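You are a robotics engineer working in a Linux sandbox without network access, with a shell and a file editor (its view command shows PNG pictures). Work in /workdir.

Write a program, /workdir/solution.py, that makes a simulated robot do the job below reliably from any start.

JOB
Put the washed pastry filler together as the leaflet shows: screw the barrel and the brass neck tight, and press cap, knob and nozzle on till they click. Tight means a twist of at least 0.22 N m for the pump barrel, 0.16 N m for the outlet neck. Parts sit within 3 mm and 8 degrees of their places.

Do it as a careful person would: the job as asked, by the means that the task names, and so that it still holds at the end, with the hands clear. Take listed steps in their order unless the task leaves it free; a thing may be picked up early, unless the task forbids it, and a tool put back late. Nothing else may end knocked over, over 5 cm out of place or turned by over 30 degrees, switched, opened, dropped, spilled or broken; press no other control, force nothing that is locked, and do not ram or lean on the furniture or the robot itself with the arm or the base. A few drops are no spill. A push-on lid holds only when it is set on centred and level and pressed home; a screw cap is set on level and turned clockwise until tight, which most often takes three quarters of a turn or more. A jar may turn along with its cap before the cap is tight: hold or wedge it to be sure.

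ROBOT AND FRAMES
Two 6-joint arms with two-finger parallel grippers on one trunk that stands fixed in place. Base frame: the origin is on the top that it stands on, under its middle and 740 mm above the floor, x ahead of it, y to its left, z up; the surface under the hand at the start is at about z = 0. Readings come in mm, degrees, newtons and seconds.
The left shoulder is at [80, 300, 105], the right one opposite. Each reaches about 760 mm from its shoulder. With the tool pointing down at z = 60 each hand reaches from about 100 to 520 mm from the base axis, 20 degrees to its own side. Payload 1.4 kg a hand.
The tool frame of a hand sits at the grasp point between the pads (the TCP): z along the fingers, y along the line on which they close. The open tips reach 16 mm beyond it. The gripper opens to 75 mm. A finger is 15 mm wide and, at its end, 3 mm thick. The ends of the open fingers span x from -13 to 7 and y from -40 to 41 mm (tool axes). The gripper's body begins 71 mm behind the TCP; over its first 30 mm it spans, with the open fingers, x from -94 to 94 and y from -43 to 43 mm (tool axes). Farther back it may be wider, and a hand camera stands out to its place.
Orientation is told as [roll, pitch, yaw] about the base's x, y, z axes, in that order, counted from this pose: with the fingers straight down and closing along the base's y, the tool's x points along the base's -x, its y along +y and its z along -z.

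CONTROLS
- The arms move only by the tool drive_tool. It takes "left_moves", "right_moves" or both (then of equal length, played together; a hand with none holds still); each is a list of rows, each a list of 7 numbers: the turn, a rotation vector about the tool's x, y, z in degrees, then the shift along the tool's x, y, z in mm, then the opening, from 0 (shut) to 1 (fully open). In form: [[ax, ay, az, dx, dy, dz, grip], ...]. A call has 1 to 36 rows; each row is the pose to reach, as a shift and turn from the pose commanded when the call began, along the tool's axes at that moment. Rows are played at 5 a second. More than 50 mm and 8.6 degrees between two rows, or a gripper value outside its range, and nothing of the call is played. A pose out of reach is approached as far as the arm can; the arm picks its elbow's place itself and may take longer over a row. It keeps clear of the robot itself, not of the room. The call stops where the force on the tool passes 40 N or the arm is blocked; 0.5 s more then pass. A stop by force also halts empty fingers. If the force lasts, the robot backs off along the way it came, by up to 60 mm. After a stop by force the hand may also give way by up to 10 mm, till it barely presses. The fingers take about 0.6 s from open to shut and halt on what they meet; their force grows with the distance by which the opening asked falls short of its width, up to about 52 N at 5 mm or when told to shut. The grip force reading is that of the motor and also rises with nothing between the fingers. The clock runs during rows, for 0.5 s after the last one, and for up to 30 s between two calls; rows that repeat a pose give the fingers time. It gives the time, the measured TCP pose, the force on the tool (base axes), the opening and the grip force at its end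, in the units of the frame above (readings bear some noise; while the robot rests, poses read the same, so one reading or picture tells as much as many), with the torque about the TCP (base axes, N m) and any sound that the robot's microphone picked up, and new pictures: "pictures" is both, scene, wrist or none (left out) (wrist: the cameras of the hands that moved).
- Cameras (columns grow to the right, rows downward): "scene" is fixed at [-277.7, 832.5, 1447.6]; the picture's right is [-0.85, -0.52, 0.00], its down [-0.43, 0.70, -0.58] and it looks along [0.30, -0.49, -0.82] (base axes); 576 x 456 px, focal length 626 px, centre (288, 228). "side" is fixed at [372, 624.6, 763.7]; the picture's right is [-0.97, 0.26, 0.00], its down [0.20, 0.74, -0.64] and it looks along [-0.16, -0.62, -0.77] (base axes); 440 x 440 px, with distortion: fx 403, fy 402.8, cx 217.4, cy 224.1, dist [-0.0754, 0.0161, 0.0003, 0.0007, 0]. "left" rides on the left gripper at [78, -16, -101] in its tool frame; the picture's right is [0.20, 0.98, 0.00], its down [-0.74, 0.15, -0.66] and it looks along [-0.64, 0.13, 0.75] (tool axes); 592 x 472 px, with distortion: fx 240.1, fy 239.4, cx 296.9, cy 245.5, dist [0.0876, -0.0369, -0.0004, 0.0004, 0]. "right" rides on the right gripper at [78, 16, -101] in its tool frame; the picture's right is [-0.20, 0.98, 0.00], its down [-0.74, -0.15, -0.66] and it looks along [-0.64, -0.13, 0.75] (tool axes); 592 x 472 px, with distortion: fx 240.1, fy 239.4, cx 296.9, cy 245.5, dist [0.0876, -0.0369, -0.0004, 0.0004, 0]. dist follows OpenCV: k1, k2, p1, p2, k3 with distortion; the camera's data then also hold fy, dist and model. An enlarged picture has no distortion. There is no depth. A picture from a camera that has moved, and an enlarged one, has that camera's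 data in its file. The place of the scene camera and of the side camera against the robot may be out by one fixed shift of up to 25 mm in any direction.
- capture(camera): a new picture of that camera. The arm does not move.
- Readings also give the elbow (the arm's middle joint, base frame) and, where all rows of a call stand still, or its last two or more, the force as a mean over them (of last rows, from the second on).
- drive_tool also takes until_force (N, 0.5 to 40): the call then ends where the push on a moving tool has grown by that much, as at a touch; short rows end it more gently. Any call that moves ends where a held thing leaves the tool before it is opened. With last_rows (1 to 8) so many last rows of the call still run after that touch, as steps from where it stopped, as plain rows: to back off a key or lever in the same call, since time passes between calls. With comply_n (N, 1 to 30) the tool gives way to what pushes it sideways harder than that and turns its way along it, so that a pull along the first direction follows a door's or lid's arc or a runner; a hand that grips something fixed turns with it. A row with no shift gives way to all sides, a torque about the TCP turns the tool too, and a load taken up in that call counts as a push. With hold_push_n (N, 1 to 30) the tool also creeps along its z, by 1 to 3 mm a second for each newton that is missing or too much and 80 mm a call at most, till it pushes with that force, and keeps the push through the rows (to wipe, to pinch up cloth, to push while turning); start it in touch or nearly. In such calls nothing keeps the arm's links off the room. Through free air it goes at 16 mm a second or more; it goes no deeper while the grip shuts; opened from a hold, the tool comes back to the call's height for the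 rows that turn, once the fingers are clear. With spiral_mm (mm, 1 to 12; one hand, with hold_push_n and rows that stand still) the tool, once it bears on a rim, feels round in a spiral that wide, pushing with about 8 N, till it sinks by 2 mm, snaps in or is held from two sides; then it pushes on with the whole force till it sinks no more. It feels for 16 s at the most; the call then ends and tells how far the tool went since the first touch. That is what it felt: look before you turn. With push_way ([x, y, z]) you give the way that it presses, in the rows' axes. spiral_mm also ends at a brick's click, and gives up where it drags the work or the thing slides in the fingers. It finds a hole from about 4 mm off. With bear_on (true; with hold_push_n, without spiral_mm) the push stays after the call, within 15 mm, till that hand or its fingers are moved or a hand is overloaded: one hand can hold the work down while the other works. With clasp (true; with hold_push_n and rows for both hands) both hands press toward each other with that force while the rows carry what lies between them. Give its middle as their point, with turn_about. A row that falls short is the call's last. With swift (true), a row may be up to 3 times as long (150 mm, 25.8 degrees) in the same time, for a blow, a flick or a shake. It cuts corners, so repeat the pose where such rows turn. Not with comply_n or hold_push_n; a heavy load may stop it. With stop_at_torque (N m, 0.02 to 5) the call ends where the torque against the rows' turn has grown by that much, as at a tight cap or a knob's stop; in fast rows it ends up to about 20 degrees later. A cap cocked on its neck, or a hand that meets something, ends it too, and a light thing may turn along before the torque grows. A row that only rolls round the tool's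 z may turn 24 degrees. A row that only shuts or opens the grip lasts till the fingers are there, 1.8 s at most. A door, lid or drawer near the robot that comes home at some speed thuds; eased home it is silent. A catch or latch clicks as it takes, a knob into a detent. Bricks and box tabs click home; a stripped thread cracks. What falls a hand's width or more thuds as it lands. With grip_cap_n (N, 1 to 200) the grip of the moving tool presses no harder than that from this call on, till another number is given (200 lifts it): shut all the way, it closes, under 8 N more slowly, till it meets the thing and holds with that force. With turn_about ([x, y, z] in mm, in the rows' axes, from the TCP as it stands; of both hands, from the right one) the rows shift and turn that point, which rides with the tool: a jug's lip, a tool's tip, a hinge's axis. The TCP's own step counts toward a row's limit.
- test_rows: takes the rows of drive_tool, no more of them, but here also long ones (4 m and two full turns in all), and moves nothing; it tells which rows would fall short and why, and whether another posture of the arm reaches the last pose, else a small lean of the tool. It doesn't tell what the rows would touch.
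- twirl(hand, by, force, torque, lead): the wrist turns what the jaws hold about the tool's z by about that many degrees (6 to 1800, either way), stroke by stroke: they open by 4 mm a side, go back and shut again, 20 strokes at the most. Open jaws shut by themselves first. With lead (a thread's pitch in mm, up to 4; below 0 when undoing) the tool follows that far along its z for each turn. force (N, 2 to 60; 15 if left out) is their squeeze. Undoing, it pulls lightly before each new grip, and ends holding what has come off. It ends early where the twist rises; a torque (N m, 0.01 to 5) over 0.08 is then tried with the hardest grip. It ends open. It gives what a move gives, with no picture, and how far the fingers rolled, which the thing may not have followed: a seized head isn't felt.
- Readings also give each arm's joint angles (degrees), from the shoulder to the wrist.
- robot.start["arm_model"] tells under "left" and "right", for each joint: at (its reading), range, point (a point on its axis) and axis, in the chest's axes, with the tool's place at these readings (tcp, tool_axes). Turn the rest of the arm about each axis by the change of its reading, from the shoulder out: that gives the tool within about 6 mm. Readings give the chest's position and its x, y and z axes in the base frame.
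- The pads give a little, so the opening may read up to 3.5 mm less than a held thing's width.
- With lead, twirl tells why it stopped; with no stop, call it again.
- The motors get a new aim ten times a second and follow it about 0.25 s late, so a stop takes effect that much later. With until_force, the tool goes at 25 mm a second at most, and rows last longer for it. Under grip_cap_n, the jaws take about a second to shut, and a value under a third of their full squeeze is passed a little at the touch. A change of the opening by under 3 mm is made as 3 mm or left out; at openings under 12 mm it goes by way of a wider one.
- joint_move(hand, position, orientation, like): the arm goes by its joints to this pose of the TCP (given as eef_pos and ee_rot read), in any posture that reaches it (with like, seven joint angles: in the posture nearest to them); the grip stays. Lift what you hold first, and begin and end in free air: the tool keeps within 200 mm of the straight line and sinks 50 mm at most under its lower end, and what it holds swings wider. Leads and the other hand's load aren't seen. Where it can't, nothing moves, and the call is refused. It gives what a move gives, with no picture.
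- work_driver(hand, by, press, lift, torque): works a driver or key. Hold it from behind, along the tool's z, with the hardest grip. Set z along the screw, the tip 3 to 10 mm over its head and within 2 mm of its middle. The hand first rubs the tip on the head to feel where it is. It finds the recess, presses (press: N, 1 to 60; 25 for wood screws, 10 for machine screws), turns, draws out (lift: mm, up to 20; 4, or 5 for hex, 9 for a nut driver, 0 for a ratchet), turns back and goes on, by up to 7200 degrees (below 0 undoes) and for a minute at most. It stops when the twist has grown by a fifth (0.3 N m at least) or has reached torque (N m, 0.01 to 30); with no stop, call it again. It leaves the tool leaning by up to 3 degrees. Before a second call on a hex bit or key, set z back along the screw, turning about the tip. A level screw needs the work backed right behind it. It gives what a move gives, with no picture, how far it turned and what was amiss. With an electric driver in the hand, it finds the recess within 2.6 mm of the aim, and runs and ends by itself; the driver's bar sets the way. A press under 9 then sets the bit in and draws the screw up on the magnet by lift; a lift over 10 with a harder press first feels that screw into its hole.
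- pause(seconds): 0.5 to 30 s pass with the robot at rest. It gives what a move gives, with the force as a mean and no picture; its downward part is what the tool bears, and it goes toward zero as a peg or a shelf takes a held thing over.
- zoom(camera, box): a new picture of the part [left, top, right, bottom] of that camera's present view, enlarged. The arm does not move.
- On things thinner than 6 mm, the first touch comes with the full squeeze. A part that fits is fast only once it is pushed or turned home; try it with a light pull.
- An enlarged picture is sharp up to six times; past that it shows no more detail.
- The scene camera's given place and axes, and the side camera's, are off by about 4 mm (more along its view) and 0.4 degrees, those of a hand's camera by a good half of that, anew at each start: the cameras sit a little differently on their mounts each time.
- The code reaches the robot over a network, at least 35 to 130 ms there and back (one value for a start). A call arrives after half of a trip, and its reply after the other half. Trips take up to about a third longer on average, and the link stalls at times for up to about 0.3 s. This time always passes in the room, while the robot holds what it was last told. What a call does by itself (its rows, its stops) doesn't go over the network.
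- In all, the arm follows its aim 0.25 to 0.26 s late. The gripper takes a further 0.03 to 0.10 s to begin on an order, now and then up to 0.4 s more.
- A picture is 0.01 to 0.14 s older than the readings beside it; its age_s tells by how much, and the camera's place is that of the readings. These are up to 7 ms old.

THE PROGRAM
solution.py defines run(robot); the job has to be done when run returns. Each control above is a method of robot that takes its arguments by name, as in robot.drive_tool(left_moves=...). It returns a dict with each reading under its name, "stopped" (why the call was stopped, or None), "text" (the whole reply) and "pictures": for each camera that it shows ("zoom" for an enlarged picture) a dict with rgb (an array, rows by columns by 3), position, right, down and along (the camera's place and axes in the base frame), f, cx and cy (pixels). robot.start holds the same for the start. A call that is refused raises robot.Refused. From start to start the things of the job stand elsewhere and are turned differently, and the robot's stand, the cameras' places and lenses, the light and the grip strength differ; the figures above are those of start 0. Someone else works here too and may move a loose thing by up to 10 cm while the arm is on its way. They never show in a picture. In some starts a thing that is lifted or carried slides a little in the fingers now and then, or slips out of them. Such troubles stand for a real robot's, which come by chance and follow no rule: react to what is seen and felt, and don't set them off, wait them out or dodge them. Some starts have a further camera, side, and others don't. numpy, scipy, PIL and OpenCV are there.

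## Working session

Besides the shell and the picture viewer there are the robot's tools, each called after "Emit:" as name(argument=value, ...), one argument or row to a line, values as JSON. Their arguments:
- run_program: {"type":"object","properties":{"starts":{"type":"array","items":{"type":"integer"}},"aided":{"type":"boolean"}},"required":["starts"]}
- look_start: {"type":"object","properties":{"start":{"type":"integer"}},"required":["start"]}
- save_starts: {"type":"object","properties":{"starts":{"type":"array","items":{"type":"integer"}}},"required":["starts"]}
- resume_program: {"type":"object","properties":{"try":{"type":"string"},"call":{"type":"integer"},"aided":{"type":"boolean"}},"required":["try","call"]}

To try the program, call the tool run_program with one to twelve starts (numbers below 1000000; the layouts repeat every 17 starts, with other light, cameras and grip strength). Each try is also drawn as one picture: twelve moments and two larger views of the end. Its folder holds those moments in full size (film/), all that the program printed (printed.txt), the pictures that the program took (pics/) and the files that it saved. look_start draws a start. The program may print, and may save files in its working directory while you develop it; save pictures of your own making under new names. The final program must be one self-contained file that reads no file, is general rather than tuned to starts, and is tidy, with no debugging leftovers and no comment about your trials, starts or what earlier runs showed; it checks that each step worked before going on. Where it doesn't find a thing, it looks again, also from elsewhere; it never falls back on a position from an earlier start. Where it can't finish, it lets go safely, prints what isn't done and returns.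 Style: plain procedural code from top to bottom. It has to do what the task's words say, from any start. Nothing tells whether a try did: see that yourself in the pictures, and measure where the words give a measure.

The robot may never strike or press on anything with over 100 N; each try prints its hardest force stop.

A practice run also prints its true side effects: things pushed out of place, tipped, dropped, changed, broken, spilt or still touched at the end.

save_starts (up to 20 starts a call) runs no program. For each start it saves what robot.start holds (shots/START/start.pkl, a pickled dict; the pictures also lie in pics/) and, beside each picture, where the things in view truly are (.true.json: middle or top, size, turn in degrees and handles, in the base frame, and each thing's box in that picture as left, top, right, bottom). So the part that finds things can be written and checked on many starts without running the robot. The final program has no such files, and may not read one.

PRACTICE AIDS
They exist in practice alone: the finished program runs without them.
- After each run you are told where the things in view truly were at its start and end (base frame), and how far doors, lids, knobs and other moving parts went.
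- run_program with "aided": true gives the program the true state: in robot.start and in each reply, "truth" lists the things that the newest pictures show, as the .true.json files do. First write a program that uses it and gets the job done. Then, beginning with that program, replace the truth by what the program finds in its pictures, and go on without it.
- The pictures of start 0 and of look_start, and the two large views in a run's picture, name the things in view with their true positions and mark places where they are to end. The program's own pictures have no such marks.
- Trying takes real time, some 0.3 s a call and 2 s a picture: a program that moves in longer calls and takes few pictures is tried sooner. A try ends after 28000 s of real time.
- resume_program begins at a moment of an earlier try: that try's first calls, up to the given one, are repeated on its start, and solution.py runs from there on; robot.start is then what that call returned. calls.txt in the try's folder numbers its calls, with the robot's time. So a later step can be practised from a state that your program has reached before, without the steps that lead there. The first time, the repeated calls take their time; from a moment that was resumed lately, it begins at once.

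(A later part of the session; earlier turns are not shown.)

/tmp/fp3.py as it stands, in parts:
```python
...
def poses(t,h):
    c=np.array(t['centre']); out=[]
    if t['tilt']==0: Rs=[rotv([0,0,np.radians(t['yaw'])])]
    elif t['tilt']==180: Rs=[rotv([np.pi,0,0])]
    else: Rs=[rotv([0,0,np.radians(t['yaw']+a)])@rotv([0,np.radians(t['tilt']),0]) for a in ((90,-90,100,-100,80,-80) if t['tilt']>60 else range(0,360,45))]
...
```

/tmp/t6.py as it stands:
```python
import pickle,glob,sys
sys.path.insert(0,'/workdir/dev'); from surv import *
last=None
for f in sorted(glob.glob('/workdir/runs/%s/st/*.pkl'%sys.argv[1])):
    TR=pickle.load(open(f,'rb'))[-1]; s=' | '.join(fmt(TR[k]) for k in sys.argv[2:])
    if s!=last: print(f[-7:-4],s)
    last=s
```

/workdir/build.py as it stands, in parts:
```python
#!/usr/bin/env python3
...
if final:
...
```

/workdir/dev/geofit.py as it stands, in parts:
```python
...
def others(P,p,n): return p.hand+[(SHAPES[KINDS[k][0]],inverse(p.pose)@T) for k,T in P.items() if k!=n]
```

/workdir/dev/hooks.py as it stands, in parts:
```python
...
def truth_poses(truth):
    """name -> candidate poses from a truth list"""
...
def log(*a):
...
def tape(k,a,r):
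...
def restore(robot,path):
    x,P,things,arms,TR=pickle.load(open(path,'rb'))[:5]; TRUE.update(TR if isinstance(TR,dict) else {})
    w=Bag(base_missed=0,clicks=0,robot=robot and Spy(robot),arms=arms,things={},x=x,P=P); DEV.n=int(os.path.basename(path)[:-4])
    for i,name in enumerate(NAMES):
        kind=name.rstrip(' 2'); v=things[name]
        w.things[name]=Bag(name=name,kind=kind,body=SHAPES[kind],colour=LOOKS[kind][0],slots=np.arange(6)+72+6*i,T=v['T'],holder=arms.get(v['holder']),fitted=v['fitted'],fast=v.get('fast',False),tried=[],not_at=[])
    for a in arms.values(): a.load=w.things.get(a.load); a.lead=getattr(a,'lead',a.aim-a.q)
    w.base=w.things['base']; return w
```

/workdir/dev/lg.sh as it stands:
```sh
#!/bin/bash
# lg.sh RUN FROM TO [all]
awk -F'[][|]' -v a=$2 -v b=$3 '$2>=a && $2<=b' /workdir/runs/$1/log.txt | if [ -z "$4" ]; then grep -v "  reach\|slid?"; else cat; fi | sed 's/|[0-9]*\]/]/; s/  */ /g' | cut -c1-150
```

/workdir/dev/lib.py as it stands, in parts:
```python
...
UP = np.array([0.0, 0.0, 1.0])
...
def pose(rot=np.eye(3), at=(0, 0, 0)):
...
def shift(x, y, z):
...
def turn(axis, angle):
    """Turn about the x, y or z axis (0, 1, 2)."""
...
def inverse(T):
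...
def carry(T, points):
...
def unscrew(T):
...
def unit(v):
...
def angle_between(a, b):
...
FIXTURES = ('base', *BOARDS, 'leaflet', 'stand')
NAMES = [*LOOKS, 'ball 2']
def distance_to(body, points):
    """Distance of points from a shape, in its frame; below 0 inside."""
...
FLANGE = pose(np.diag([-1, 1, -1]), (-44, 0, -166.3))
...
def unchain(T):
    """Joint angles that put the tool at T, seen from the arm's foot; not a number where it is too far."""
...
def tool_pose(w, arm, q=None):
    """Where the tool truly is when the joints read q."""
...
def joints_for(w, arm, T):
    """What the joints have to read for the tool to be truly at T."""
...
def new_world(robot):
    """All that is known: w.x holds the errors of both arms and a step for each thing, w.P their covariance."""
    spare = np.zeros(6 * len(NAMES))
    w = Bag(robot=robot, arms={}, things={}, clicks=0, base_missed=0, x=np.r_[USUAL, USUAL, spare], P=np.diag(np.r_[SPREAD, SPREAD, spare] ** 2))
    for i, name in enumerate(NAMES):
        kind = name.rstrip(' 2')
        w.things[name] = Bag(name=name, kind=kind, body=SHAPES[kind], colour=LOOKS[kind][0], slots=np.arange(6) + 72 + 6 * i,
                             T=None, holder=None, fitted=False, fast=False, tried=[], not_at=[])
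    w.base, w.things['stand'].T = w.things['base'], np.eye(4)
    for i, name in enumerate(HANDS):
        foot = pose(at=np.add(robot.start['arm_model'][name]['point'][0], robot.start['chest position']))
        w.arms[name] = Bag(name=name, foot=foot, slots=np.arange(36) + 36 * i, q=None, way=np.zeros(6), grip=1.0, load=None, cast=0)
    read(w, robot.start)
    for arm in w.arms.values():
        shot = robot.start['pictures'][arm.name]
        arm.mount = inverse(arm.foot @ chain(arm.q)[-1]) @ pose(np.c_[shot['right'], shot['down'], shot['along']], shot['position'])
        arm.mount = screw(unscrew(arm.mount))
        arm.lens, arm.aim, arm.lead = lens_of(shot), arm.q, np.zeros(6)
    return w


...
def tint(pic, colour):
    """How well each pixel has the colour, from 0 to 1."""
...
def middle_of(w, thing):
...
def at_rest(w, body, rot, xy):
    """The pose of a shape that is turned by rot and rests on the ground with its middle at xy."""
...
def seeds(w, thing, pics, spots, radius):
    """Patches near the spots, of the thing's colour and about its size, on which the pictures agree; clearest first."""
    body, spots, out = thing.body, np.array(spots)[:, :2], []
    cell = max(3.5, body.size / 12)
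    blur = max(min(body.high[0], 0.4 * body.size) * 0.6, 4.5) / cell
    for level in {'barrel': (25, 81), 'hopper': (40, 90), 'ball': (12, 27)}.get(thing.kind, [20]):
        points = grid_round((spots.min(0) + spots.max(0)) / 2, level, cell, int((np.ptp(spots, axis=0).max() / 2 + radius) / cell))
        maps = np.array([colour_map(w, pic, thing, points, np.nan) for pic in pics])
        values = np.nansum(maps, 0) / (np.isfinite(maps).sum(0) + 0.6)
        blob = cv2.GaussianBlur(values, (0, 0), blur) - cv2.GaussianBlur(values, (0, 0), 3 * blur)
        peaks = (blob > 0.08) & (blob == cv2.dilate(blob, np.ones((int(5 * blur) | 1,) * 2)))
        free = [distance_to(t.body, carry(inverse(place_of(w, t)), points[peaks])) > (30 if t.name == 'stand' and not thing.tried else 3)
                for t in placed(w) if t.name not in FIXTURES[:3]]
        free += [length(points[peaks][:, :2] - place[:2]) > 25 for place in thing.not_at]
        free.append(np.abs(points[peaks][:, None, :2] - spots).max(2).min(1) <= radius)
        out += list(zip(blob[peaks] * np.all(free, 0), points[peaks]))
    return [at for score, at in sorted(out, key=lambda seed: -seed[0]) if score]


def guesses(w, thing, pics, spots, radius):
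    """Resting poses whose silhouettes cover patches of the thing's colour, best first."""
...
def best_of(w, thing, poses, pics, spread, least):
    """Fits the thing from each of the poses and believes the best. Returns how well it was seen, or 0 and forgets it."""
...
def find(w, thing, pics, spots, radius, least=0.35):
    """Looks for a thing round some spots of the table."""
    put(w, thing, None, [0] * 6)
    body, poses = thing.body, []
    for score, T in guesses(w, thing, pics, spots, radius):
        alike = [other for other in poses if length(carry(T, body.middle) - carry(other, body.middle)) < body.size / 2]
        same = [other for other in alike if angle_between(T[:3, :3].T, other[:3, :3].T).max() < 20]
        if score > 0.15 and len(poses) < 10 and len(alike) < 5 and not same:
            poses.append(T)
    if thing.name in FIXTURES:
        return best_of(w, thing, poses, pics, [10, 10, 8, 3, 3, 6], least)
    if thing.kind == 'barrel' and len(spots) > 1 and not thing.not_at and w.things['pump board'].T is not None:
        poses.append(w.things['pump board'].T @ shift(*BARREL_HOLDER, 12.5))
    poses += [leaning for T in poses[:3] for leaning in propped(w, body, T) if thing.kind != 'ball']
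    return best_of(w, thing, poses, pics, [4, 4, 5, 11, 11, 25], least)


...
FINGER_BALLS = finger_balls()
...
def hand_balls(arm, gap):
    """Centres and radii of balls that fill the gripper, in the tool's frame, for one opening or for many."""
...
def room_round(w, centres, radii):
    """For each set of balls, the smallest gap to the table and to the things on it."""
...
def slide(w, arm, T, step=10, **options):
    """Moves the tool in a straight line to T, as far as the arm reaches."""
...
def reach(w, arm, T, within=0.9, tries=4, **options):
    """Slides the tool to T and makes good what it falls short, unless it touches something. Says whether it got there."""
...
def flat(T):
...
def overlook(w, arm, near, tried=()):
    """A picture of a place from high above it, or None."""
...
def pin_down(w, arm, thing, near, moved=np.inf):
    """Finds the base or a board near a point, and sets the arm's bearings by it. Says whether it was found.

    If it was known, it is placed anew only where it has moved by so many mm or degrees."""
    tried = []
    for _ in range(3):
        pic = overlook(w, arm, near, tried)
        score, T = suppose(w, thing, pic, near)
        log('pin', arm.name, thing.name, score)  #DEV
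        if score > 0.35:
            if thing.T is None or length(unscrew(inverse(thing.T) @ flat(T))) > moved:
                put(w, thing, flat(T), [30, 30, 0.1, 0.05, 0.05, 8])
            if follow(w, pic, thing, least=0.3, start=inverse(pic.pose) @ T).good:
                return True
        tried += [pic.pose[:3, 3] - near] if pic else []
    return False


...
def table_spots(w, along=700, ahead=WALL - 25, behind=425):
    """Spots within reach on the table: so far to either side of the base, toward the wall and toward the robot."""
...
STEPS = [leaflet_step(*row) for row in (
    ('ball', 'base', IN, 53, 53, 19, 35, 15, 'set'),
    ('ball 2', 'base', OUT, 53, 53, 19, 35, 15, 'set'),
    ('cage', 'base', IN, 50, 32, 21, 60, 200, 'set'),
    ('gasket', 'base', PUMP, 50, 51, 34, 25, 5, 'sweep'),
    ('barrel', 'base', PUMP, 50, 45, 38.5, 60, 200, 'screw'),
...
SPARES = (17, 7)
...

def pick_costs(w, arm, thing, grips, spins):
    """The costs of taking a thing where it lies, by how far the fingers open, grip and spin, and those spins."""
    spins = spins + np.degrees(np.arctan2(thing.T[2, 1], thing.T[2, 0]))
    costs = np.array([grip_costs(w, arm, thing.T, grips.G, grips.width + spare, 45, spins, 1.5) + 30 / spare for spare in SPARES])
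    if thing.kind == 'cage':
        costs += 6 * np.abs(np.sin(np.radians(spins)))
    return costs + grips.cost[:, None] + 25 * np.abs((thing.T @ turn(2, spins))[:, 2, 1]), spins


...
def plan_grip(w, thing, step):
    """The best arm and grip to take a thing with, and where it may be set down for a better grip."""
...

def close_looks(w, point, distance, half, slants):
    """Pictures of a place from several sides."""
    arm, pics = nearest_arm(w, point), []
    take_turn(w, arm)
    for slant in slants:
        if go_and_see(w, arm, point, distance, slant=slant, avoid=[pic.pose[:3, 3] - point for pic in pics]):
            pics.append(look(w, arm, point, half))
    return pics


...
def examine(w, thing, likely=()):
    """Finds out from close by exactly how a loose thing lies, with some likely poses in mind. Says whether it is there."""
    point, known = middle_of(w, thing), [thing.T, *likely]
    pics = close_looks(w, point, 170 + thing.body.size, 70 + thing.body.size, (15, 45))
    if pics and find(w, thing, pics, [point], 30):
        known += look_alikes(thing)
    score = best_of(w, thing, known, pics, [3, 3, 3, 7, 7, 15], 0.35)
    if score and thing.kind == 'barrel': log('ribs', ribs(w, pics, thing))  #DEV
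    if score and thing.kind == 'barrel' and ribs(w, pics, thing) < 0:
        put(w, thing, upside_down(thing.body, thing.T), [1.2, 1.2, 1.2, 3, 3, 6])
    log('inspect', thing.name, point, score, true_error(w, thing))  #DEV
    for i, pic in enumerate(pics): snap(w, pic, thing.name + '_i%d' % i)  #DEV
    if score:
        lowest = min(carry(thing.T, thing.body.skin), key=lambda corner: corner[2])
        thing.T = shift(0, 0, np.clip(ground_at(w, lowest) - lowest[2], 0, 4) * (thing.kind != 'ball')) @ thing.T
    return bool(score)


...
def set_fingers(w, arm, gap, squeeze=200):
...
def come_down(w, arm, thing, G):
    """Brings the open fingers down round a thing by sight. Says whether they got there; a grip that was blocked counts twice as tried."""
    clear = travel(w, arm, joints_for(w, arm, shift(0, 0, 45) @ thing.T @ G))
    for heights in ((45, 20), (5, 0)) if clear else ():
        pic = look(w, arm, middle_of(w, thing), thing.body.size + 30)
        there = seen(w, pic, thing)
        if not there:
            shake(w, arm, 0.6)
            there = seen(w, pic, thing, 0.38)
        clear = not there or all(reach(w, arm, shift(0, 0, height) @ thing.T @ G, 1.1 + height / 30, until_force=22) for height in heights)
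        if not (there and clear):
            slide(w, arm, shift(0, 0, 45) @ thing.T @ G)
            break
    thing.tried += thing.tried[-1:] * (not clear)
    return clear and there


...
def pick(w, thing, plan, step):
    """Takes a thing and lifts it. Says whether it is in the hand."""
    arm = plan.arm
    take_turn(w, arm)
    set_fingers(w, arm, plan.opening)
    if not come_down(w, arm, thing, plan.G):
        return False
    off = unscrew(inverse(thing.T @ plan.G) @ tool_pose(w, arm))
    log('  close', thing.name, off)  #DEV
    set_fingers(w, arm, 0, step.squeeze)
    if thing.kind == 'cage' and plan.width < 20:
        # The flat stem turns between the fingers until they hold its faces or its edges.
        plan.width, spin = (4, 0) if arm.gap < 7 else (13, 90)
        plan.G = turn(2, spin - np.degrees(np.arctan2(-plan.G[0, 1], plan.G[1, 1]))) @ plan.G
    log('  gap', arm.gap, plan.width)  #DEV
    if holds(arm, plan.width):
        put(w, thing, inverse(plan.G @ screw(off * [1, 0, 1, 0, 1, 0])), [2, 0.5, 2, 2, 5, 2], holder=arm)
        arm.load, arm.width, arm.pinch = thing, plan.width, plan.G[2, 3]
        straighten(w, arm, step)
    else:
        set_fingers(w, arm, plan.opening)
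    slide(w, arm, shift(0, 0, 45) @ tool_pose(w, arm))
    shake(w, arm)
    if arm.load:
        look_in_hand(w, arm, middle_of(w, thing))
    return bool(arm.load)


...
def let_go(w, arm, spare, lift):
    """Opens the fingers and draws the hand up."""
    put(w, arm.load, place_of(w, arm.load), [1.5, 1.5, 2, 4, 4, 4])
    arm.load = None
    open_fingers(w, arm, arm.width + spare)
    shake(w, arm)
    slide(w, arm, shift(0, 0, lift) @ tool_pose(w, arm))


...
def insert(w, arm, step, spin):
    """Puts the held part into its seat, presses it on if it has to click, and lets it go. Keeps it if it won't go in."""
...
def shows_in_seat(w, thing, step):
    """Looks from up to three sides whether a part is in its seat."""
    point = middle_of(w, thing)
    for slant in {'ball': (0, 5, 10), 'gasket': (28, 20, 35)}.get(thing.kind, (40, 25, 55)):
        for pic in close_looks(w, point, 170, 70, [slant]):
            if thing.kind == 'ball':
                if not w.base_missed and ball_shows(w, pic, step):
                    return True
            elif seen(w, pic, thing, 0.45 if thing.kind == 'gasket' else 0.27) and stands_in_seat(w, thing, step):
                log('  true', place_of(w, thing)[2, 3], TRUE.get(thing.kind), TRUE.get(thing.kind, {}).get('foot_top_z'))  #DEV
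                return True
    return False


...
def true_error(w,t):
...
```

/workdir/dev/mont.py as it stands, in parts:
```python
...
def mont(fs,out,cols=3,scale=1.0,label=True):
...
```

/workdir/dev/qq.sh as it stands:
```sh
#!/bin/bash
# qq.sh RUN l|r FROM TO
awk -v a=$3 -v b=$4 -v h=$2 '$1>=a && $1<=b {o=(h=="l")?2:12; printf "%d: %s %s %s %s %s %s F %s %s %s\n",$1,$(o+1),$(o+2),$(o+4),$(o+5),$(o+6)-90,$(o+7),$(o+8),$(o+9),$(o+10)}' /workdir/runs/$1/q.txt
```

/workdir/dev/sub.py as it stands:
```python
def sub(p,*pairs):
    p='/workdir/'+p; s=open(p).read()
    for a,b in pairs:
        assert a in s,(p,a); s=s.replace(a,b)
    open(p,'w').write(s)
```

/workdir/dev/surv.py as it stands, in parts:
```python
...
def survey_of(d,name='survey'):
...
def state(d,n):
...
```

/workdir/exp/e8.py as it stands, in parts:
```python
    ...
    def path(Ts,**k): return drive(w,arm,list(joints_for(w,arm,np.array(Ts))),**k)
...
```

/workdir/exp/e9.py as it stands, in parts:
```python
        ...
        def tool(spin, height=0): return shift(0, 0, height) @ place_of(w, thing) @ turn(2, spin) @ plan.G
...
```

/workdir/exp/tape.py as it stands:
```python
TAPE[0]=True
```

View /tmp/m.png

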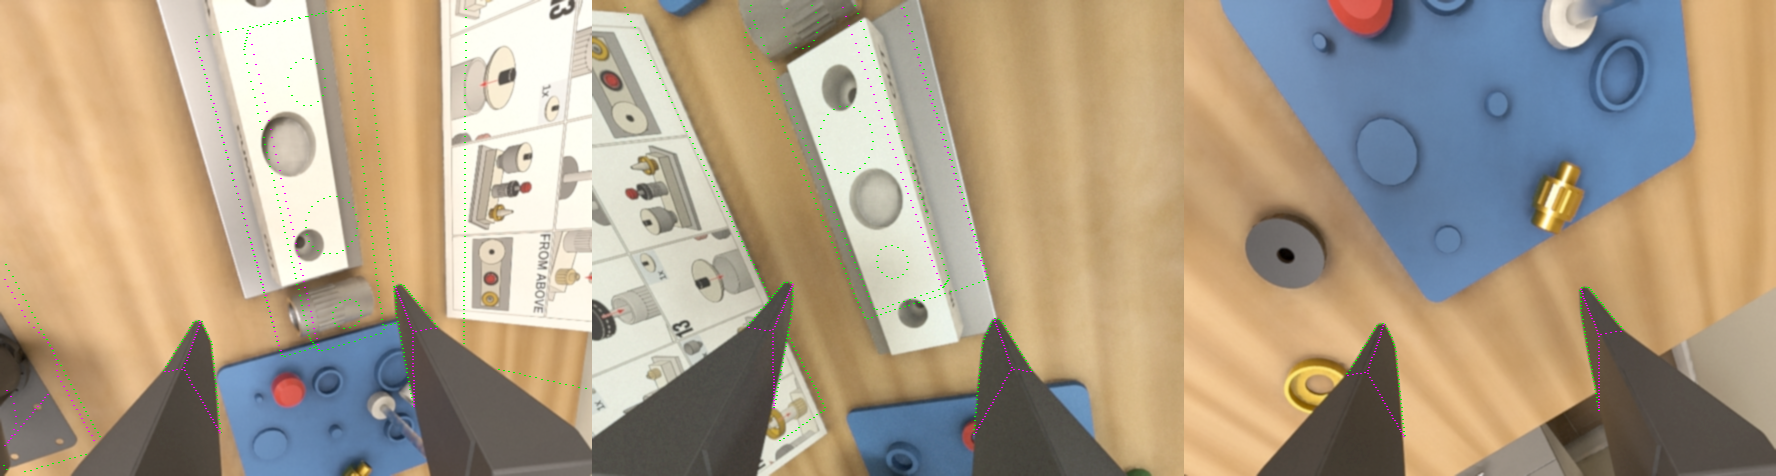

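```bash
cd /workdir; export OMP_NUM_THREADS=1 OPENBLAS_NUM_THREADS=1; python3 build.py; cat > /tmp/a.py <<'E'
import sys; sys.path.insert(0,'/workdir/dev')
from surv import *
import re
for run in sys.argv[1:]:
  for l in open(f'/workdir/runs/{run}/log.txt'):
    m=re.match(r'\[(\d+)\|\d+\] pin (\w+) base',l)
    if not m or int(m.group(1))>40: continue
    w,p=state(run,int(m.group(1))); B=truth_poses([TRUE['base']])['base'][0]
    near=(flat(w.things['leaflet'].T)@shift(0,-255,30))[:3,3]
    t0=time.time(); s=find(w,w.base,[p],[near],140,0.2); T=w.base.T; t1=time.time()
    res=[]
    for a in (0,180):
      for dx in (0,-30,30,-60,60):
        sc=best_of(w,w.base,[T@shift(dx,0,0)@turn(2,a)],[p],[10,10,8,3,3,6],0.0); res.append((sc,dx,a,unscrew(inverse(T)@w.base.T)[0] if sc else 0))
    res.sort(reverse=True); b=res[0]; others=[r for r in res if abs(r[3]-b[3])>6 or r[2]!=b[2]]
    print(run,m.group(2),'%.2f'%s,'near',(near-B[:3,3])[:2].round(),'err',unscrew(inverse(B)@T)[[0,1,5]].round(),'best %.2f %d %d %.0f'%b,'next %.2f %d %d %.0f'%others[0],'%.1f %.1f'%(t1-t0,time.time()-t1),flush=True)
E
python3 /tmp/a.py $(ls runs | grep "^035") > /tmp/o1 & python3 /tmp/a.py $(ls runs | grep "^031") > /tmp/o2; wait; cat /tmp/o1 /tmp/o2
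```

```text
2037 lines
035_start83 left 0.73 near [-27.  -2.] err [-2. -6.  2.] best 0.73 30 0 0 next 0.68 0 180 0 0.4 0.7
035_start83 right 0.72 near [-0.  2.] err [ -1. -16.   3.] best 0.72 -30 0 -0 next 0.63 0 180 2 0.6 0.8
035_start84 right 0.50 near [-15. -37.] err [ 56. -17.   1.] best 0.65 -60 0 -60 next 0.60 -60 180 -60 0.5 0.7
035_start84 left 0.69 near [  1. -54.] err [12. -5. -2.] best 0.69 0 0 0 next 0.63 0 180 0 0.6 0.7
035_start86 left 0.74 near [-7. -6.] err [12. -9. -1.] best 0.74 0 0 -0 next 0.68 0 180 0 0.5 0.7
035_start86 right 0.70 near [-2. -5.] err [ 9.  1. -5.] best 0.70 30 0 0 next 0.63 0 180 0 0.6 0.6
035_start87 right 0.64 near [-17. -18.] err [  7. -27.  -2.] best 0.64 -30 0 -0 next 0.60 0 180 2 0.7 0.7
035_start87 left 0.75 near [10. -8.] err [ 1. -1. -2.] best 0.75 -30 0 -0 next 0.69 30 180 0 0.6 0.7
035_start88 left 0.76 near [ -8. -15.] err [ -4. -11.  -1.] best 0.76 -30 0 -0 next 0.70 0 180 0 0.5 0.7
035_start88 right 0.71 near [-3. -1.] err [12. -1. -1.] best 0.71 0 0 0 next 0.65 0 180 -1 0.5 0.8
035_start89 left 0.72 near [10. -4.] err [11.  9.  1.] best 0.72 -30 0 -0 next 0.66 0 180 1 0.5 0.7
035_start89 right 0.71 near [-6. -2.] err [  1. -10.  -3.] best 0.71 0 0 -0 next 0.65 0 180 1 0.5 0.7
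035_start90 left 0.63 near [-34.  19.] err [ 22. -19.  -2.] best 0.63 0 0 -0 next 0.59 0 180 -1 0.5 0.7
035_start90 right 0.74 near [  1. -12.] err [-1.  4.  2.] best 0.74 -30 0 -0 next 0.69 -30 180 -1 0.7 0.7
035_start92 left 0.72 near [-24.  23.] err [ -6. -19.  -1.] best 0.72 30 0 0 next 0.66 0 180 -0 0.7 0.8
035_start92 right 0.71 near [-1.  1.] err [-23.  -5.  -2.] best 0.71 -30 0 0 next 0.65 0 180 0 0.8 0.8
031_start66 left 0.75 near [3. 6.] err [ 1. -7.  2.] best 0.75 30 0 0 next 0.69 0 180 1 0.5 0.7
031_start66 right 0.72 near [1. 3.] err [  2. -15.   3.] best 0.72 -30 0 -0 next 0.64 0 180 1 0.6 0.7
031_start67 right 0.68 near [-15. -22.] err [ -1. -17.   1.] best 0.68 0 0 -0 next 0.64 0 180 1 0.8 0.7
031_start67 left 0.70 near [1. 7.] err [11. -5. -2.] best 0.70 0 0 -0 next 0.64 0 180 0 0.6 0.7
031_start68 left 0.76 near [3. 6.] err [-3.  2.  0.] best 0.76 -30 0 -0 next 0.69 0 180 1 0.7 0.7
031_start68 right 0.71 near [-5. -3.] err [ 6. -2. -4.] best 0.71 -30 0 -0 next 0.65 0 180 0 0.7 0.7
031_start69 left 0.72 near [-16.  -1.] err [12. -8. -1.] best 0.72 0 0 0 next 0.66 0 180 -0 0.6 0.7
031_start69 right 0.68 near [-3. -5.] err [10.  0. -5.] best 0.68 0 0 -0 next 0.62 30 180 0 0.6 0.7
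031_start70 right 0.64 near [-23. -31.] err [  4. -27.  -2.] best 0.64 30 0 0 next 0.60 -30 180 1 0.7 0.7
031_start70 left 0.74 near [11. -7.] err [ 3. -2. -2.] best 0.75 -30 0 -0 next 0.68 0 180 0 0.6 0.8
031_start72 left 0.76 near [  4. -11.] err [11.  9.  1.] best 0.76 30 0 0 next 0.70 0 180 0 0.7 0.7
031_start72 right 0.68 near [-7. -5.] err [ 1. -9. -3.] best 0.68 0 0 -0 next 0.62 0 180 1 0.7 0.7
031_start74 right 0.68 near [-41. -32.] err [ 10. -35.   2.] best 0.69 -30 0 0 next 0.63 30 180 2 0.5 0.7
031_start74 left 0.69 near [5. 4.] err [ 12. -11.   0.] best 0.69 0 0 -0 next 0.64 0 180 0 0.5 0.8
031_start78 left 0.76 near [  1. -23.] err [12.  6. -2.] best 0.76 30 0 0 next 0.68 0 180 0 0.6 0.7
031_start78 right 0.69 near [-13.  -1.] err [10. -6.  3.] best 0.69 -30 0 -0 next 0.63 0 180 0 0.4 0.7
031_start79 left 0.74 near [-30.  18.] err [-12. -18.  -1.] best 0.74 30 0 0 next 0.68 0 180 -0 0.4 0.7
031_start79 right 0.72 near [-1.  2.] err [ 16. -15.   2.] best 0.72 0 0 0 next 0.65 0 180 -1 0.8 0.8
031_start80 left 0.68 near [-26.   4.] err [ 18. -15.   0.] best 0.68 -30 0 -0 next 0.63 0 180 -1 0.7 0.7
031_start80 right 0.71 near [ 4. -7.] err [  7. -11.  -1.] best 0.71 30 0 0 next 0.65 0 180 0 0.5 0.7
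031_start81 right 0.66 near [-43.  -8.] err [-15. -13.  -0.] best 0.66 0 0 0 next 0.62 0 180 3 0.6 0.7
031_start81 left 0.77 near [-1. -2.] err [-5.  2. -3.] best 0.78 -30 0 -0 next 0.71 30 180 0 0.4 0.7
031_start82 right 0.65 near [-30. -43.] err [ -8. -26.  -3.] best 0.65 0 0 0 next 0.60 0 180 5 0.6 0.7
031_start82 left 0.74 near [13. -1.] err [  2. -12.   2.] best 0.74 30 0 0 next 0.67 -30 180 0 0.5 0.8
```

```bash
cd /workdir; python3 dev/mont.py /tmp/m.png 3 1 runs/035_start83/ov/695_cover_i*.jpg runs/035_start83/ov/731_cover_i1.jpg; grep "cover" runs/035_start83/log.txt | head -2; grep -h "inspect cover" runs/0[23]*/log.txt | awk '{print $(NF-5),$(NF-4),$(NF-3),$NF}' | tr '\n' ';' | cut -c1-2500
```

```text
[71|161] cover 0.47 [2.4 3.4 3.6] tilt 166/0
[691|1614] == CP 691 cover 
0.85 [0.7 0. 0/0;0.85 [-1.2 1.6 0/0;[ 0.7 1.3 0/0;[ 0.2 1.9 0/0;[-0.2 -0. -2. 0/0;[ 1.4 0.3 0/0;0.84 [-2. 3.9 0/0;[ 0. 1.3 0/0;0.84 [-6.3 -0.6 1/0;[ 0.9 2.2 0/0;[ 0.7 1.4 0/0;[ 1.8 1.9 0/0;0.83 [-0.5 1.5 0/0;0.86 [-1.6 1.3 0/0;[ 0.7 1.3 0/0;[ 1.2 1.7 0/0;[ 0.5 1.1 0/0;0.87 [-5.5 -0.6 2/0;0.85 [-1.5 1.3 0/0;[ 0.1 1.8 0/0;[ 0.7 1.3 0/0;[ 0.8 1.5 0/0;[ 0.1 2.1 0/0;[ 0.6 1.5 0/0;0.82 [-9.5 -0.6 1/0;[ 1.1 -0.3 0/0;[ 0.7 -0.7 0/0;[ 0.7 1.4 0/0;[ 1.2 4.8 0/0;0.86 [-1.6 1.2 0/0;0.86 [-0. 1.6 0/0;0.86 [-1.2 1.6 0/0;[ 0.7 1.8 0/0;[ 1.1 0.5 0/0;0.86 [-1.4 1.2 0/0;[ 0.5 -0.5 0/0;[ 1.4 0.4 0/0;[ 2.2 0.1 169/0;[ 1.4 -0.2 166/0;1.2 0.1 -4. 166/0;[ 1. 0.5 165/0;[ 0.9 0.7 164/0;[ 0.7 0.8 163/0;[ 0.7 0.8 163/0;[ 0.8 0.8 163/0;[ 0.6 1. 162/0;0.5 0.9 -4. 161/0;0.85 [-1.4 0.7 0/0;[ 1.4 0.9 0/0;[-1.9 0.6 -2. 0/0;[ 0.7 0.7 0/0;[ 0.9 2.1 0/0;
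```

View /tmp/m.png

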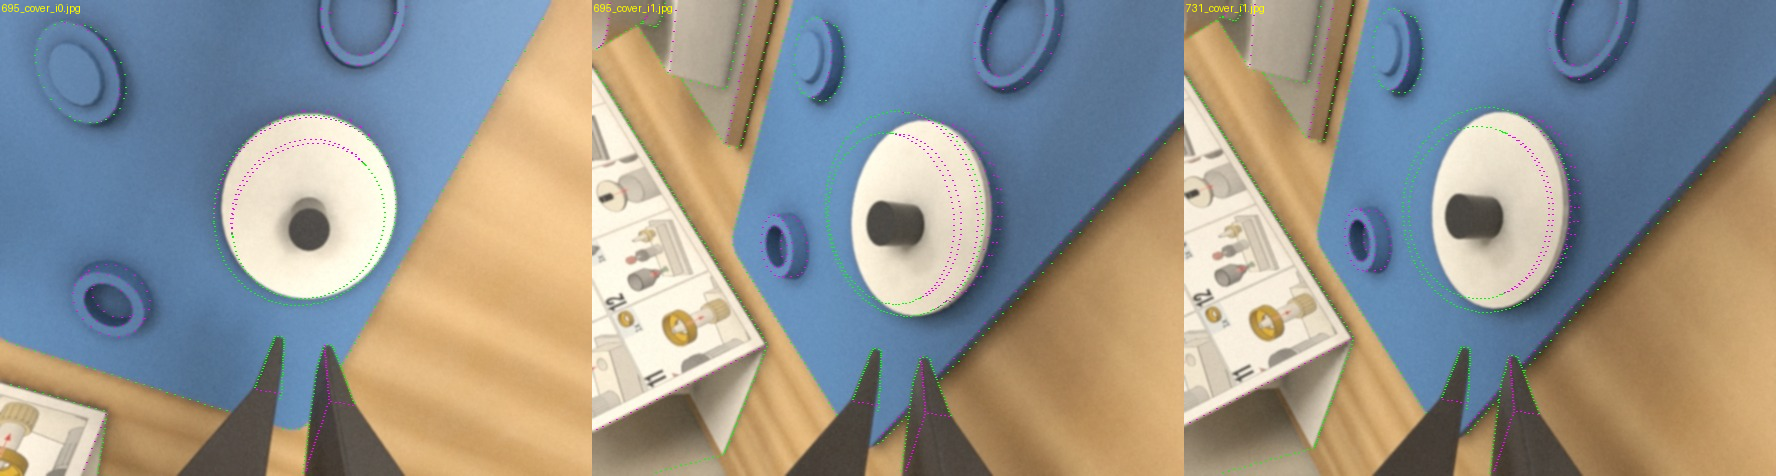

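```bash
cd /workdir; export OMP_NUM_THREADS=1 OPENBLAS_NUM_THREADS=1; cat > /tmp/a.py <<'E'
import sys; sys.path.insert(0,'/workdir/dev')
from surv import *
w,p0=state('035_start83',693); w,p=state('035_start83',695)
t=w.things['cover']; point=middle_of(w,t); T0=t.T
pics=[p0,p]; p0.arm=w.arms[p0.arm.name]
t.T=None
print(seeds(w,t,pics,[point],30))
for s,T in guesses(w,t,pics,[point],30)[:16]: print('%.2f'%s,carry(T,t.body.middle).round(),angle_between(T[:3,2],UP).round())
print(best_of(w,t,[at_rest(w,t.body,np.eye(4),point)],pics,[4,4,5,11,11,25],0.1),t.T[:3,2:].T)
mont([np.uint8(255*np.dstack([tint(q,'grey')]*3)) for q in pics],'/tmp/m.png',2,0.6)
print(p.chroma[200,360],p.lab[200,360],p.arm.cast)
E
python3 /tmp/a.py
```

```text
[]
0.8390306202035832 [[  0.     0.     1.  ]
 [323.37 311.78   9.88]]
[ 0.07 -0.11] [89.05  0.86 14.25] [-0.01 -0.01]
```

```bash
cd /workdir; dev/lg.sh 035_start87 297 305 all; dev/qq.sh 035_start87 r 297 305; python3 /tmp/t6.py 035_start87 barrel hopper; python3 dev/mont.py /tmp/m.png 3 0.9 runs/035_start87/ov/297_barrel_i1.jpg runs/035_start87/ov/30[04]_barrel.jpg runs/035_start87/ov/397_barrel_i*.jpg runs/035_start87/ov/363_barrel_i0.jpg
```

```text
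[297] ribs 4.68
[297] inspect barrel [463.7 -308.7 30.0] 0.55 [ 0.2 0.5 -0.9] tilt 89/90
[297] plan barrel right lean -58 G [-9.9 0.0 55.0] first 35.17 last 8.29 onward 8.29 0
[300] see barrel (0.44 0.86 1.35 [1.5 0.3 -0.1 0.9 0.0 0.0]) 1 [ 0.3 0.7 -0.2] tilt 89/90
[301] reach [0.01 0.82 0.47]
[302] reach [-1.9 -0.1 1.3]
[303] reach [0.7 0.5 -1.3]
[304] see barrel (0.04 0.85 0.08 [0.11 0.10 0.02 0.06 -0.09 0.00]) 1 [ -58.7 -164.3 11.7] tilt 89/90
[304] see barrel (0.07 0.86 1.29 [3.3 3.4 -1.3 0.0 0.4 0.8]) 1 [ -58.7 -164.3 11.7] tilt 89/90
[305] == CP 305 barrel 
298: -2.1 -6.6 120.1 35.7 8.7 59.7 F 3.6 0.3 1.1
299: 18.7 43.1 68.5 77.9 39.8 -31.6 F -3.6 -2.1 0.0
301: 18.6 43.9 67.5 78.7 40.5 -31.5 F 1.8 0.0 -0.3
302: 18.4 45.2 71.0 74.6 40.6 -31.1 F -0.9 0.5 1.4
303: 18.3 45.6 70.7 73.8 40.6 -30.4 F -5.1 -3.1 0.1
305: 18.2 44.2 67.3 78.6 40.6 -30.4 F -0.1 -0.1 -1.9
003 [ 456 -307   32] yaw 148 tilt 90 | [444 200  56] yaw 71 tilt 0
105 [ 456 -307   32] yaw 148 tilt 90 | [412 225  56] yaw 72 tilt 0
304 [ 621 -366   20] yaw -19 tilt 90 | [412 225  56] yaw 72 tilt 0
307 [ 724 -403   20] yaw -10 tilt 90 | [412 225  56] yaw 72 tilt 0
```

View /tmp/m.png

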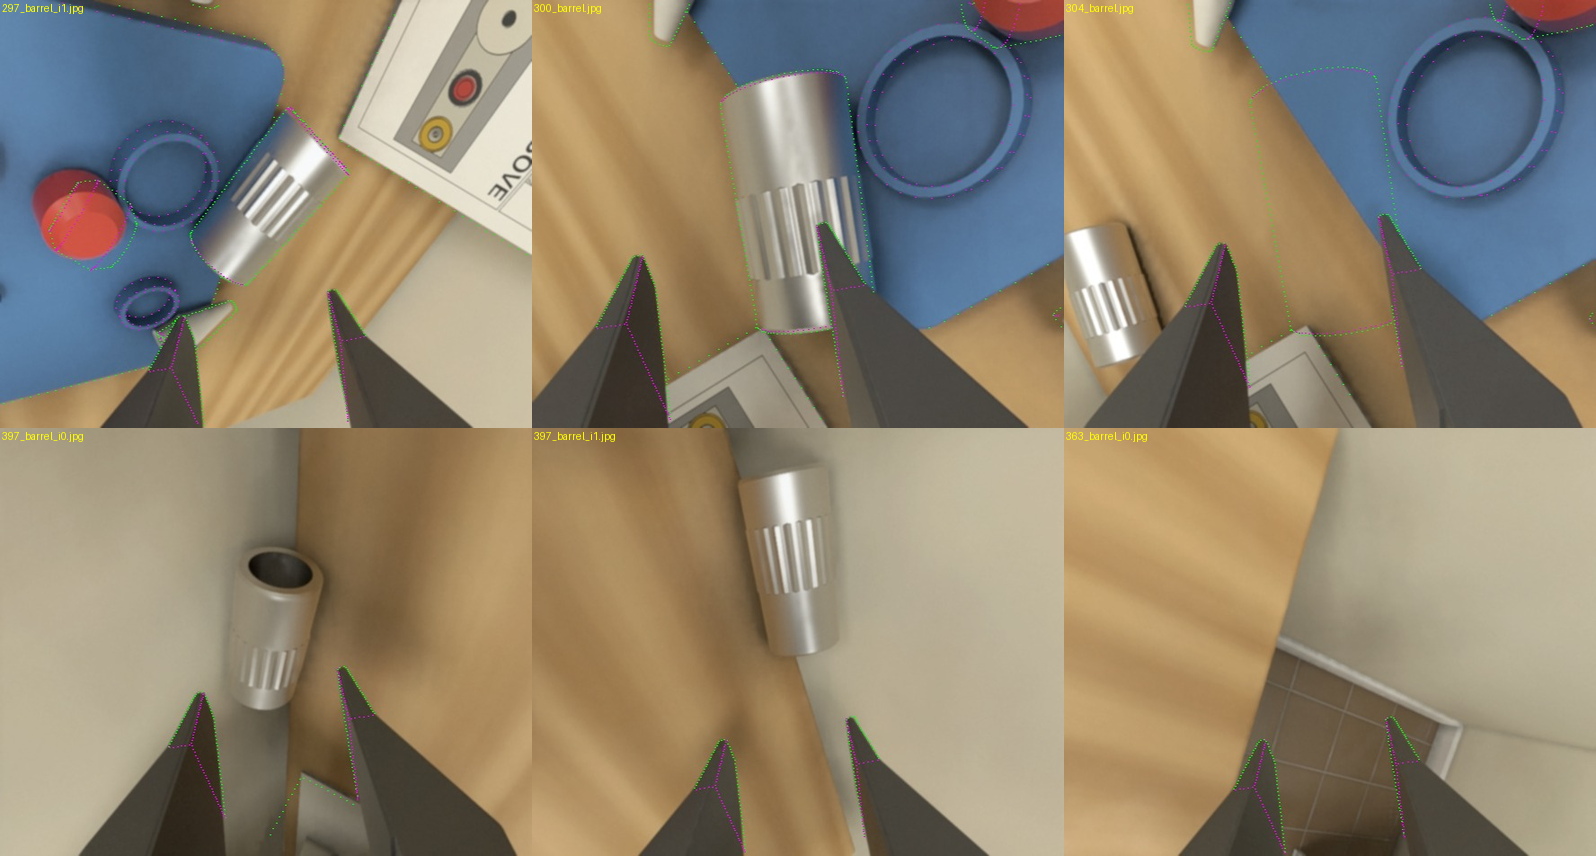

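```bash
cd /workdir; export OMP_NUM_THREADS=1 OPENBLAS_NUM_THREADS=1; cat > /tmp/a.py <<'E'
import sys; sys.path.insert(0,'/workdir/dev')
from surv import *
f=open('/workdir/runs/035_start87/tape.pkl','rb'); tp=[pickle.load(f) for _ in range(308)]
w,p=state('035_start87',304); t=w.things['barrel']; arm=w.arms['right']
for n in (299,301,302,303):
    k,a,r=tp[n]; rot=Rotation.from_euler('xyz',r['right_ee_rot'],degrees=True).as_matrix()@FLANGE[:3,:3]
    q=unchain(inverse(arm.foot)@pose(rot,r['right_eef_pos'])); T=tool_pose(w,arm,q); b=hand_balls(arm,r['right_finger_gap'])
    d=distance_to(t.body,carry(inverse(t.T)@T,b[:,:3]))-b[:,3]; i=d.argmin()
    print(n,r['time_s'],r['right_finger_gap'],'min',d.min().round(1),b[i],'barrel in tool',carry(inverse(T)@t.T,[[0,0,0],[0,0,75]]).round(1).tolist(),len(a['right_moves']),T[:3,1].round(2),r.get('heard'))
print(tp[304][2].get('time_s'))
E
python3 /tmp/a.py; grep -h "plan barrel" runs/0[23]*start{70,36,53,19,2}/log.txt 2>/dev/null| cut -c1-140
```

```text
299 515.6 46.8 min 14.3 [-4.73 25.01 14.5   1.61] barrel in tool [[23.7, 20.4, 73.3], [-40.5, 19.4, 34.6]] 19 [-0.78  0.39 -0.49] None
301 516.8 46.8 min 13.8 [-4.73 25.01 14.5   1.61] barrel in tool [[22.1, 22.7, 72.7], [-41.5, 21.2, 33.0]] 2 [-0.78  0.39 -0.49] None
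302 518.7 46.8 min -0.2 [-4.73 25.01 14.5   1.61] barrel in tool [[30.5, 9.8, 54.1], [-32.8, 8.5, 13.9]] 4 [-0.78  0.39 -0.49] None
303 519.7 46.8 min -2.7 [-4.73 25.01 14.5   1.61] barrel in tool [[33.8, 9.9, 51.8], [-29.7, 9.7, 11.9]] 2 [-0.77  0.4  -0.5 ] None
None
[272|583] plan barrel right lean -114 G [-2.3 0.0 47.9] first 9.64 last inf onward 40.70 46
[296|621] plan barrel right lean -58 G [-3.1 0.0 50.7] first 9.17 last 8.29 onward 8.29 0
[250|912] plan barrel right lean -114 G [-2.3 0.0 47.9] first 9.72 last inf onward 40.79 47
[278|1020] plan barrel right lean -58 G [-3.1 0.0 50.7] first 9.37 last 8.30 onward 8.30 0
[268|617] plan barrel right lean -114 G [-2.3 0.0 47.9] first 9.67 last inf onward 40.88 47
[291|664] plan barrel right lean -58 G [-3.1 0.0 50.7] first 9.36 last 8.29 onward 8.29 0
```

```bash
cd /workdir; export OMP_NUM_THREADS=1 OPENBLAS_NUM_THREADS=1; cp dev/lib.py /tmp/lib_old.py; cat > /tmp/e2.py <<'E'
import sys; sys.path.insert(0,'/workdir/dev')
from sub import sub
sub('src/d_see.py',
("int((np.ptp(spots, axis=0).max() / 2 + radius) / cell))","int((np.ptp(spots, axis=0).max() / 2 + radius + body.size) / cell))"),
(".max(2).min(1) <= radius)",".max(2).min(1) <= radius + 0.3 * body.size)"),
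("""        if score > 0.15 and len(poses) < 10 and len(alike) < 5 and not same:
""","""        new_tilt = all(abs(T[2, 2] - other[2, 2]) > 0.1 for other in alike)
        if score > 0.15 and len(poses) < 12 and (len(alike) < 5 or new_tilt) and not same:
"""),
("""    if thing.name in FIXTURES:
        return best_of(w, thing, poses, pics, [10, 10, 8, 3, 3, 6], least)
""","""    if thing is w.base:
        # Its long edges agree wherever it is laid along them, and either way round.
        poses += [T @ shift(x, 0, 0) @ turn(2, yaw) for T in poses[:1] for x in (-70, -35, 0, 35, 70) for yaw in (0, 180)]
    if thing.name in FIXTURES:
        return best_of(w, thing, poses, pics, [10, 10, 8, 3, 3, 6], least)
"""))
sub('src/g_survey.py',
("""    for _ in range(3):
        pic = overlook(w, arm, near, tried)""","""    for least in (0.53, 0.45, 0.35):
        pic = overlook(w, arm, near, tried)"""),
("        if score > 0.35:\n            if thing.T is None","        if score > least:\n            if thing.T is None"))
sub('src/c_arm.py',("tried=[], not_at=[])","tried=[], not_at=[], seen_from=[])"))
sub('src/i_handle.py',
('''def close_looks(w, point, distance, half, slants):
    """Pictures of a place from several sides."""''','''def close_looks(w, point, distance, half, slants, avoid=()):
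    """Pictures of a place from several sides, if possible from other directions than those to avoid."""'''),
("slant=slant, avoid=[pic.pose[:3, 3] - point for pic in pics]):","slant=slant, avoid=[*avoid, *(pic.pose[:3, 3] - point for pic in pics)]):"),
("""    point, known = middle_of(w, thing), [thing.T, *likely]
    pics = close_looks(w, point, 170 + thing.body.size, 70 + thing.body.size, (15, 45))
""","""    point = middle_of(w, thing)
    known = [thing.T, at_rest(w, thing.body, np.eye(4), point), *likely]
    pics = close_looks(w, point, 170 + thing.body.size, 70 + thing.body.size, (15, 45), thing.seen_from)
    thing.seen_from = [pic.pose[:3, 3] - point for pic in pics]
"""),
("joints_for(w, arm, shift(0, 0, 45) @ thing.T @ G))","joints_for(w, arm, raised(thing.T @ G, 45)))"),
("reach(w, arm, shift(0, 0, height) @ thing.T @ G, 1.1","reach(w, arm, raised(thing.T @ G, height), 1.1"),
("slide(w, arm, shift(0, 0, 45) @ thing.T @ G)","slide(w, arm, raised(thing.T @ G, 45))"),
("""        arm.load, arm.width, arm.pinch = thing, plan.width, plan.G[2, 3]
""","""        arm.load, arm.width, arm.pinch, thing.seen_from = thing, plan.width, plan.G[2, 3], []
"""),
("""        set_fingers(w, arm, plan.opening)
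    slide(w, arm, shift(0, 0, 45) @ tool_pose(w, arm))""","""        set_fingers(w, arm, plan.opening)
    slide(w, arm, raised(tool_pose(w, arm), 45))"""),
("    slide(w, arm, shift(0, 0, lift) @ tool_pose(w, arm))","    slide(w, arm, raised(tool_pose(w, arm), lift))"))
sub('src/h_plan.py',
('''def pick_costs(''','''def raised(tool, height):
    """The pose of the tool moved up as steeply as it can be while the open fingers slide off what lies between them."""
    closing = tool[..., :3, 1]
    return pose(at=height * unit(UP - closing * closing[..., 2:])) @ tool


def approach_costs(w, arm, tools, opening):
    """For each pose of the tool, the cost of what the open fingers pass closely on their way down to it."""
    balls = hand_balls(arm, opening)[:, :2 * len(FINGER_BALLS)]
    centres = np.concatenate([carry(raised(tools, height), balls[..., :3]) for height in (8, 18, 30)], 1)
    gaps = room_round(w, centres, np.tile(balls[0, :, 3], 3)).min(1)
    return np.where(gaps > -0.7, np.interp(gaps, (-0.7, 1, 3), (60, 8, 0)), np.inf)


def pick_costs('''),
("""    if thing.kind == 'cage':
        costs += 6""","""    found = np.argwhere(np.isfinite(costs))
    for part in np.array_split(found, len(found) // 500 + 1) if len(found) else ():
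        spare, g, s = part.T
        tools = thing.T @ turn(2, spins[s]) @ grips.G[g]
        costs[spare, g, s] += approach_costs(w, arm, tools, grips.width[g] + np.take(SPARES, spare))
    if thing.kind == 'cage':
        costs += 6"""))
E
python3 /tmp/e2.py; sed -i 's/tried=\[\],not_at=\[\]/tried=[],not_at=[],seen_from=[]/' dev/hooks.py dev/surv.py; python3 build.py; sed -n 60,90p dev/fake.py
cat > /tmp/a.py <<'E'
import sys; sys.path.insert(0,'/workdir/dev'); sys.path.insert(0,'/tmp')
from surv import *
import lib,lib_old,re
for run in sys.argv[1:]:
  for l in open(f'/workdir/runs/{run}/log.txt'):
    m=re.match(r'\[(\d+)\|\d+\] plan (ball 2|\w+) ',l)
    if not m: continue
    out=[]
    for L in (lib_old,lib):
        w,p=state(run,int(m.group(1))); t=w.things[m.group(2)]
        # the state was kept before the fit, so take the pose from the next picture's state
        nx=min(int(f[:-4]) for f in os.listdir(f'/workdir/runs/{run}/st') if int(f[:-4])>int(m.group(1))) if 'first inf' not in l else None
        if nx is None: break
        w,p=state(run,nx); t=w.things[m.group(2)]
        if t.holder or t.T is None: break
        rec=[]; L.log=lambda *a:rec.append(a); t0=time.time(); plan=L.plan_grip(w,t,[s for s in STEPS if s.name==t.name][0]); a=rec[-1]
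        out.append(('%s %d first %.1f onward %.1f op %s roll %.2f'%(a[2][0],a[4],a[8],a[12],plan and plan.opening-plan.width,(t.T@plan.G)[2,1] if plan else 0),time.time()-t0,a[8]+a[12]))
    if len(out)==2 and abs(out[0][2]-out[1][2])>1.5: print(run,m.group(1),t.name,'|',out[0][0],'|',out[1][0],'| %.1f %.1f'%(out[0][1],out[1][1]),flush=True)
E
time (python3 /tmp/a.py $(ls runs | grep "^035") > /tmp/o1 2>&1 & python3 /tmp/a.py $(ls runs | grep "^031" | tail -8) > /tmp/o2 2>&1; wait); cat /tmp/o1 /tmp/o2
```

```text
2062 lines
        t=w.things[st.name]; notes.append('| '+st.name[:4])
        if change: change(w,st)
        if t.kind=='cage' and t.T[2,2]<.5: t.T=t.T@turn(2,np.degrees(np.arctan2(t.T[2,1],t.T[2,0]))+np.random.default_rng(s).normal()*5)
        if t.T is None or not do_step(w,st):
            notes.append('MISSING' if t.T is None else 'FAILED!!!'); put(w,t,shift(st.x,0,st.home),[0]*6,fitted=True)
    stand_clear(w); print(s,'sim %.0f s, %d calls, cpu %.0f'%(R.t,R.n,time.time()-t0),*notes,flush=True)
if __name__=='__main__':
    for s in sys.argv[1:]:
        if s!='v': dry(int(s)%100,'v' in sys.argv,scatter(int(s)) if int(s)>=100 else None)
real	9m33.840s
user	15m36.176s
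sys	0m0.448s
```

```bash
cd /workdir; export OMP_NUM_THREADS=1 OPENBLAS_NUM_THREADS=1; python3 - <<'E'
import sys; sys.path.insert(0,'/workdir/dev')
from sub import sub
sub('src/h_plan.py',("""    if thing.kind == 'cage':
        costs += 6""","""    if thing.kind == 'barrel' and abs(thing.T[2, 2]) < 0.5:
        # It rolls off at a touch, so the fingers had better open wide.
        costs[1] += 12
    if thing.kind == 'cage':
        costs += 6"""))
E
python3 build.py; cat > /tmp/a.py <<'E'
import sys; sys.path.insert(0,'/workdir/dev'); sys.path.insert(0,'/tmp')
from surv import *
import lib,lib_old,re
for run in sys.argv[1:]:
    w=survey_of(run); old={}
    for l in open(f'/workdir/runs/{run}/log.txt'):
        m=re.match(r'\[\d+\|\d+\] (ball 2|\w+) ([01][.\d]* .*)',l)
        if m and m.group(1) in NAMES: old[m.group(1)]=m.group(2)
    t0=time.time()
    for name in NAMES[len(FIXTURES):]:
        s=find(w,w.things[name],w.pics,table_spots(w,450,200,250),50,0.3); e=true_error(w,w.things[name])
        if abs(s-float(old[name].split()[0]))>0.03: print(run,name,'%.2f'%s,e,'| old',old[name],flush=True)
    print(run,time.time()-t0)
E
time (python3 /tmp/a.py 035_start83 035_start87 035_start88 035_start92 > /tmp/o1 2>&1 & python3 /tmp/a.py 035_start86 035_start89 035_start90 031_start67 > /tmp/o2 2>&1; wait); cat /tmp/o1 /tmp/o2
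cat > /tmp/b.py <<'E'
import sys; sys.path.insert(0,'/workdir/dev')
from surv import *
w,p0=state('035_start83',693); w,p=state('035_start83',695)
t=w.things['cover']; point=middle_of(w,t); pics=[p0,p]; p0.arm=w.arms[p0.arm.name]
print(find(w,t,pics,[point],30),true_error(w,t))
w,p=state('035_start84',24); B=truth_poses([TRUE['base']])['base'][0]; near=(flat(w.things['leaflet'].T)@shift(0,-255,30))[:3,3]
print(find(w,w.base,[p],[near],140,0.2),unscrew(inverse(B)@w.base.T))
E
python3 /tmp/b.py
```

```text
2065 lines
035_start83 23.0845148563385
035_start87 knob 0.56 [ 0.6  0.  -1.8] tilt 0/0 | old 0.47 [-0.6  2.2  5.9] tilt 117/0
035_start87 22.12727379798889
035_start88 ball 0.45 [0.1 4.1 4. ] tilt 1/0 | old 0.52 [0.3 1.8 0.1] tilt 1/0
035_start88 20.361753463745117
035_start92 22.286470890045166
035_start86 knob 0.80 [ 0.8  0.7 -1.5] tilt 1/0 | old 0.70 [ 1.6 -0.3  1.3] tilt 58/0
035_start86 cap 0.62 [ 1.3  1.5 -0.3] tilt 5/0 | old 0.66 [ 0.9  1.2 -0.1] tilt 1/0
035_start86 20.624315977096558
035_start89 knob 0.63 [ 0.1  0.9 -1.8] tilt 2/0 | old 0.58 [-1.4  1.1 -0.8] tilt 55/0
035_start89 21.504502296447754
035_start90 17.20329475402832
031_start67 knob 0.67 [ 1.4  0.3 -1.1] tilt 2/0 | old 0.50 [2.4 0.4 3.1] tilt 122/0
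031_start67 20.45042085647583
0.8395697927654445 [ 1.  -0.5 -2.1] tilt 0/0
0.6475987280947246 [ -4.83 -18.38 -20.04  -3.5    0.29   1.49]
real	1m30.237s
user	2m50.396s
sys	0m0.458s
```

```bash
cd /workdir; rm runs/035*/tape.pkl; python3 build.py exp/tape.py
```

```text
2067 lines
```

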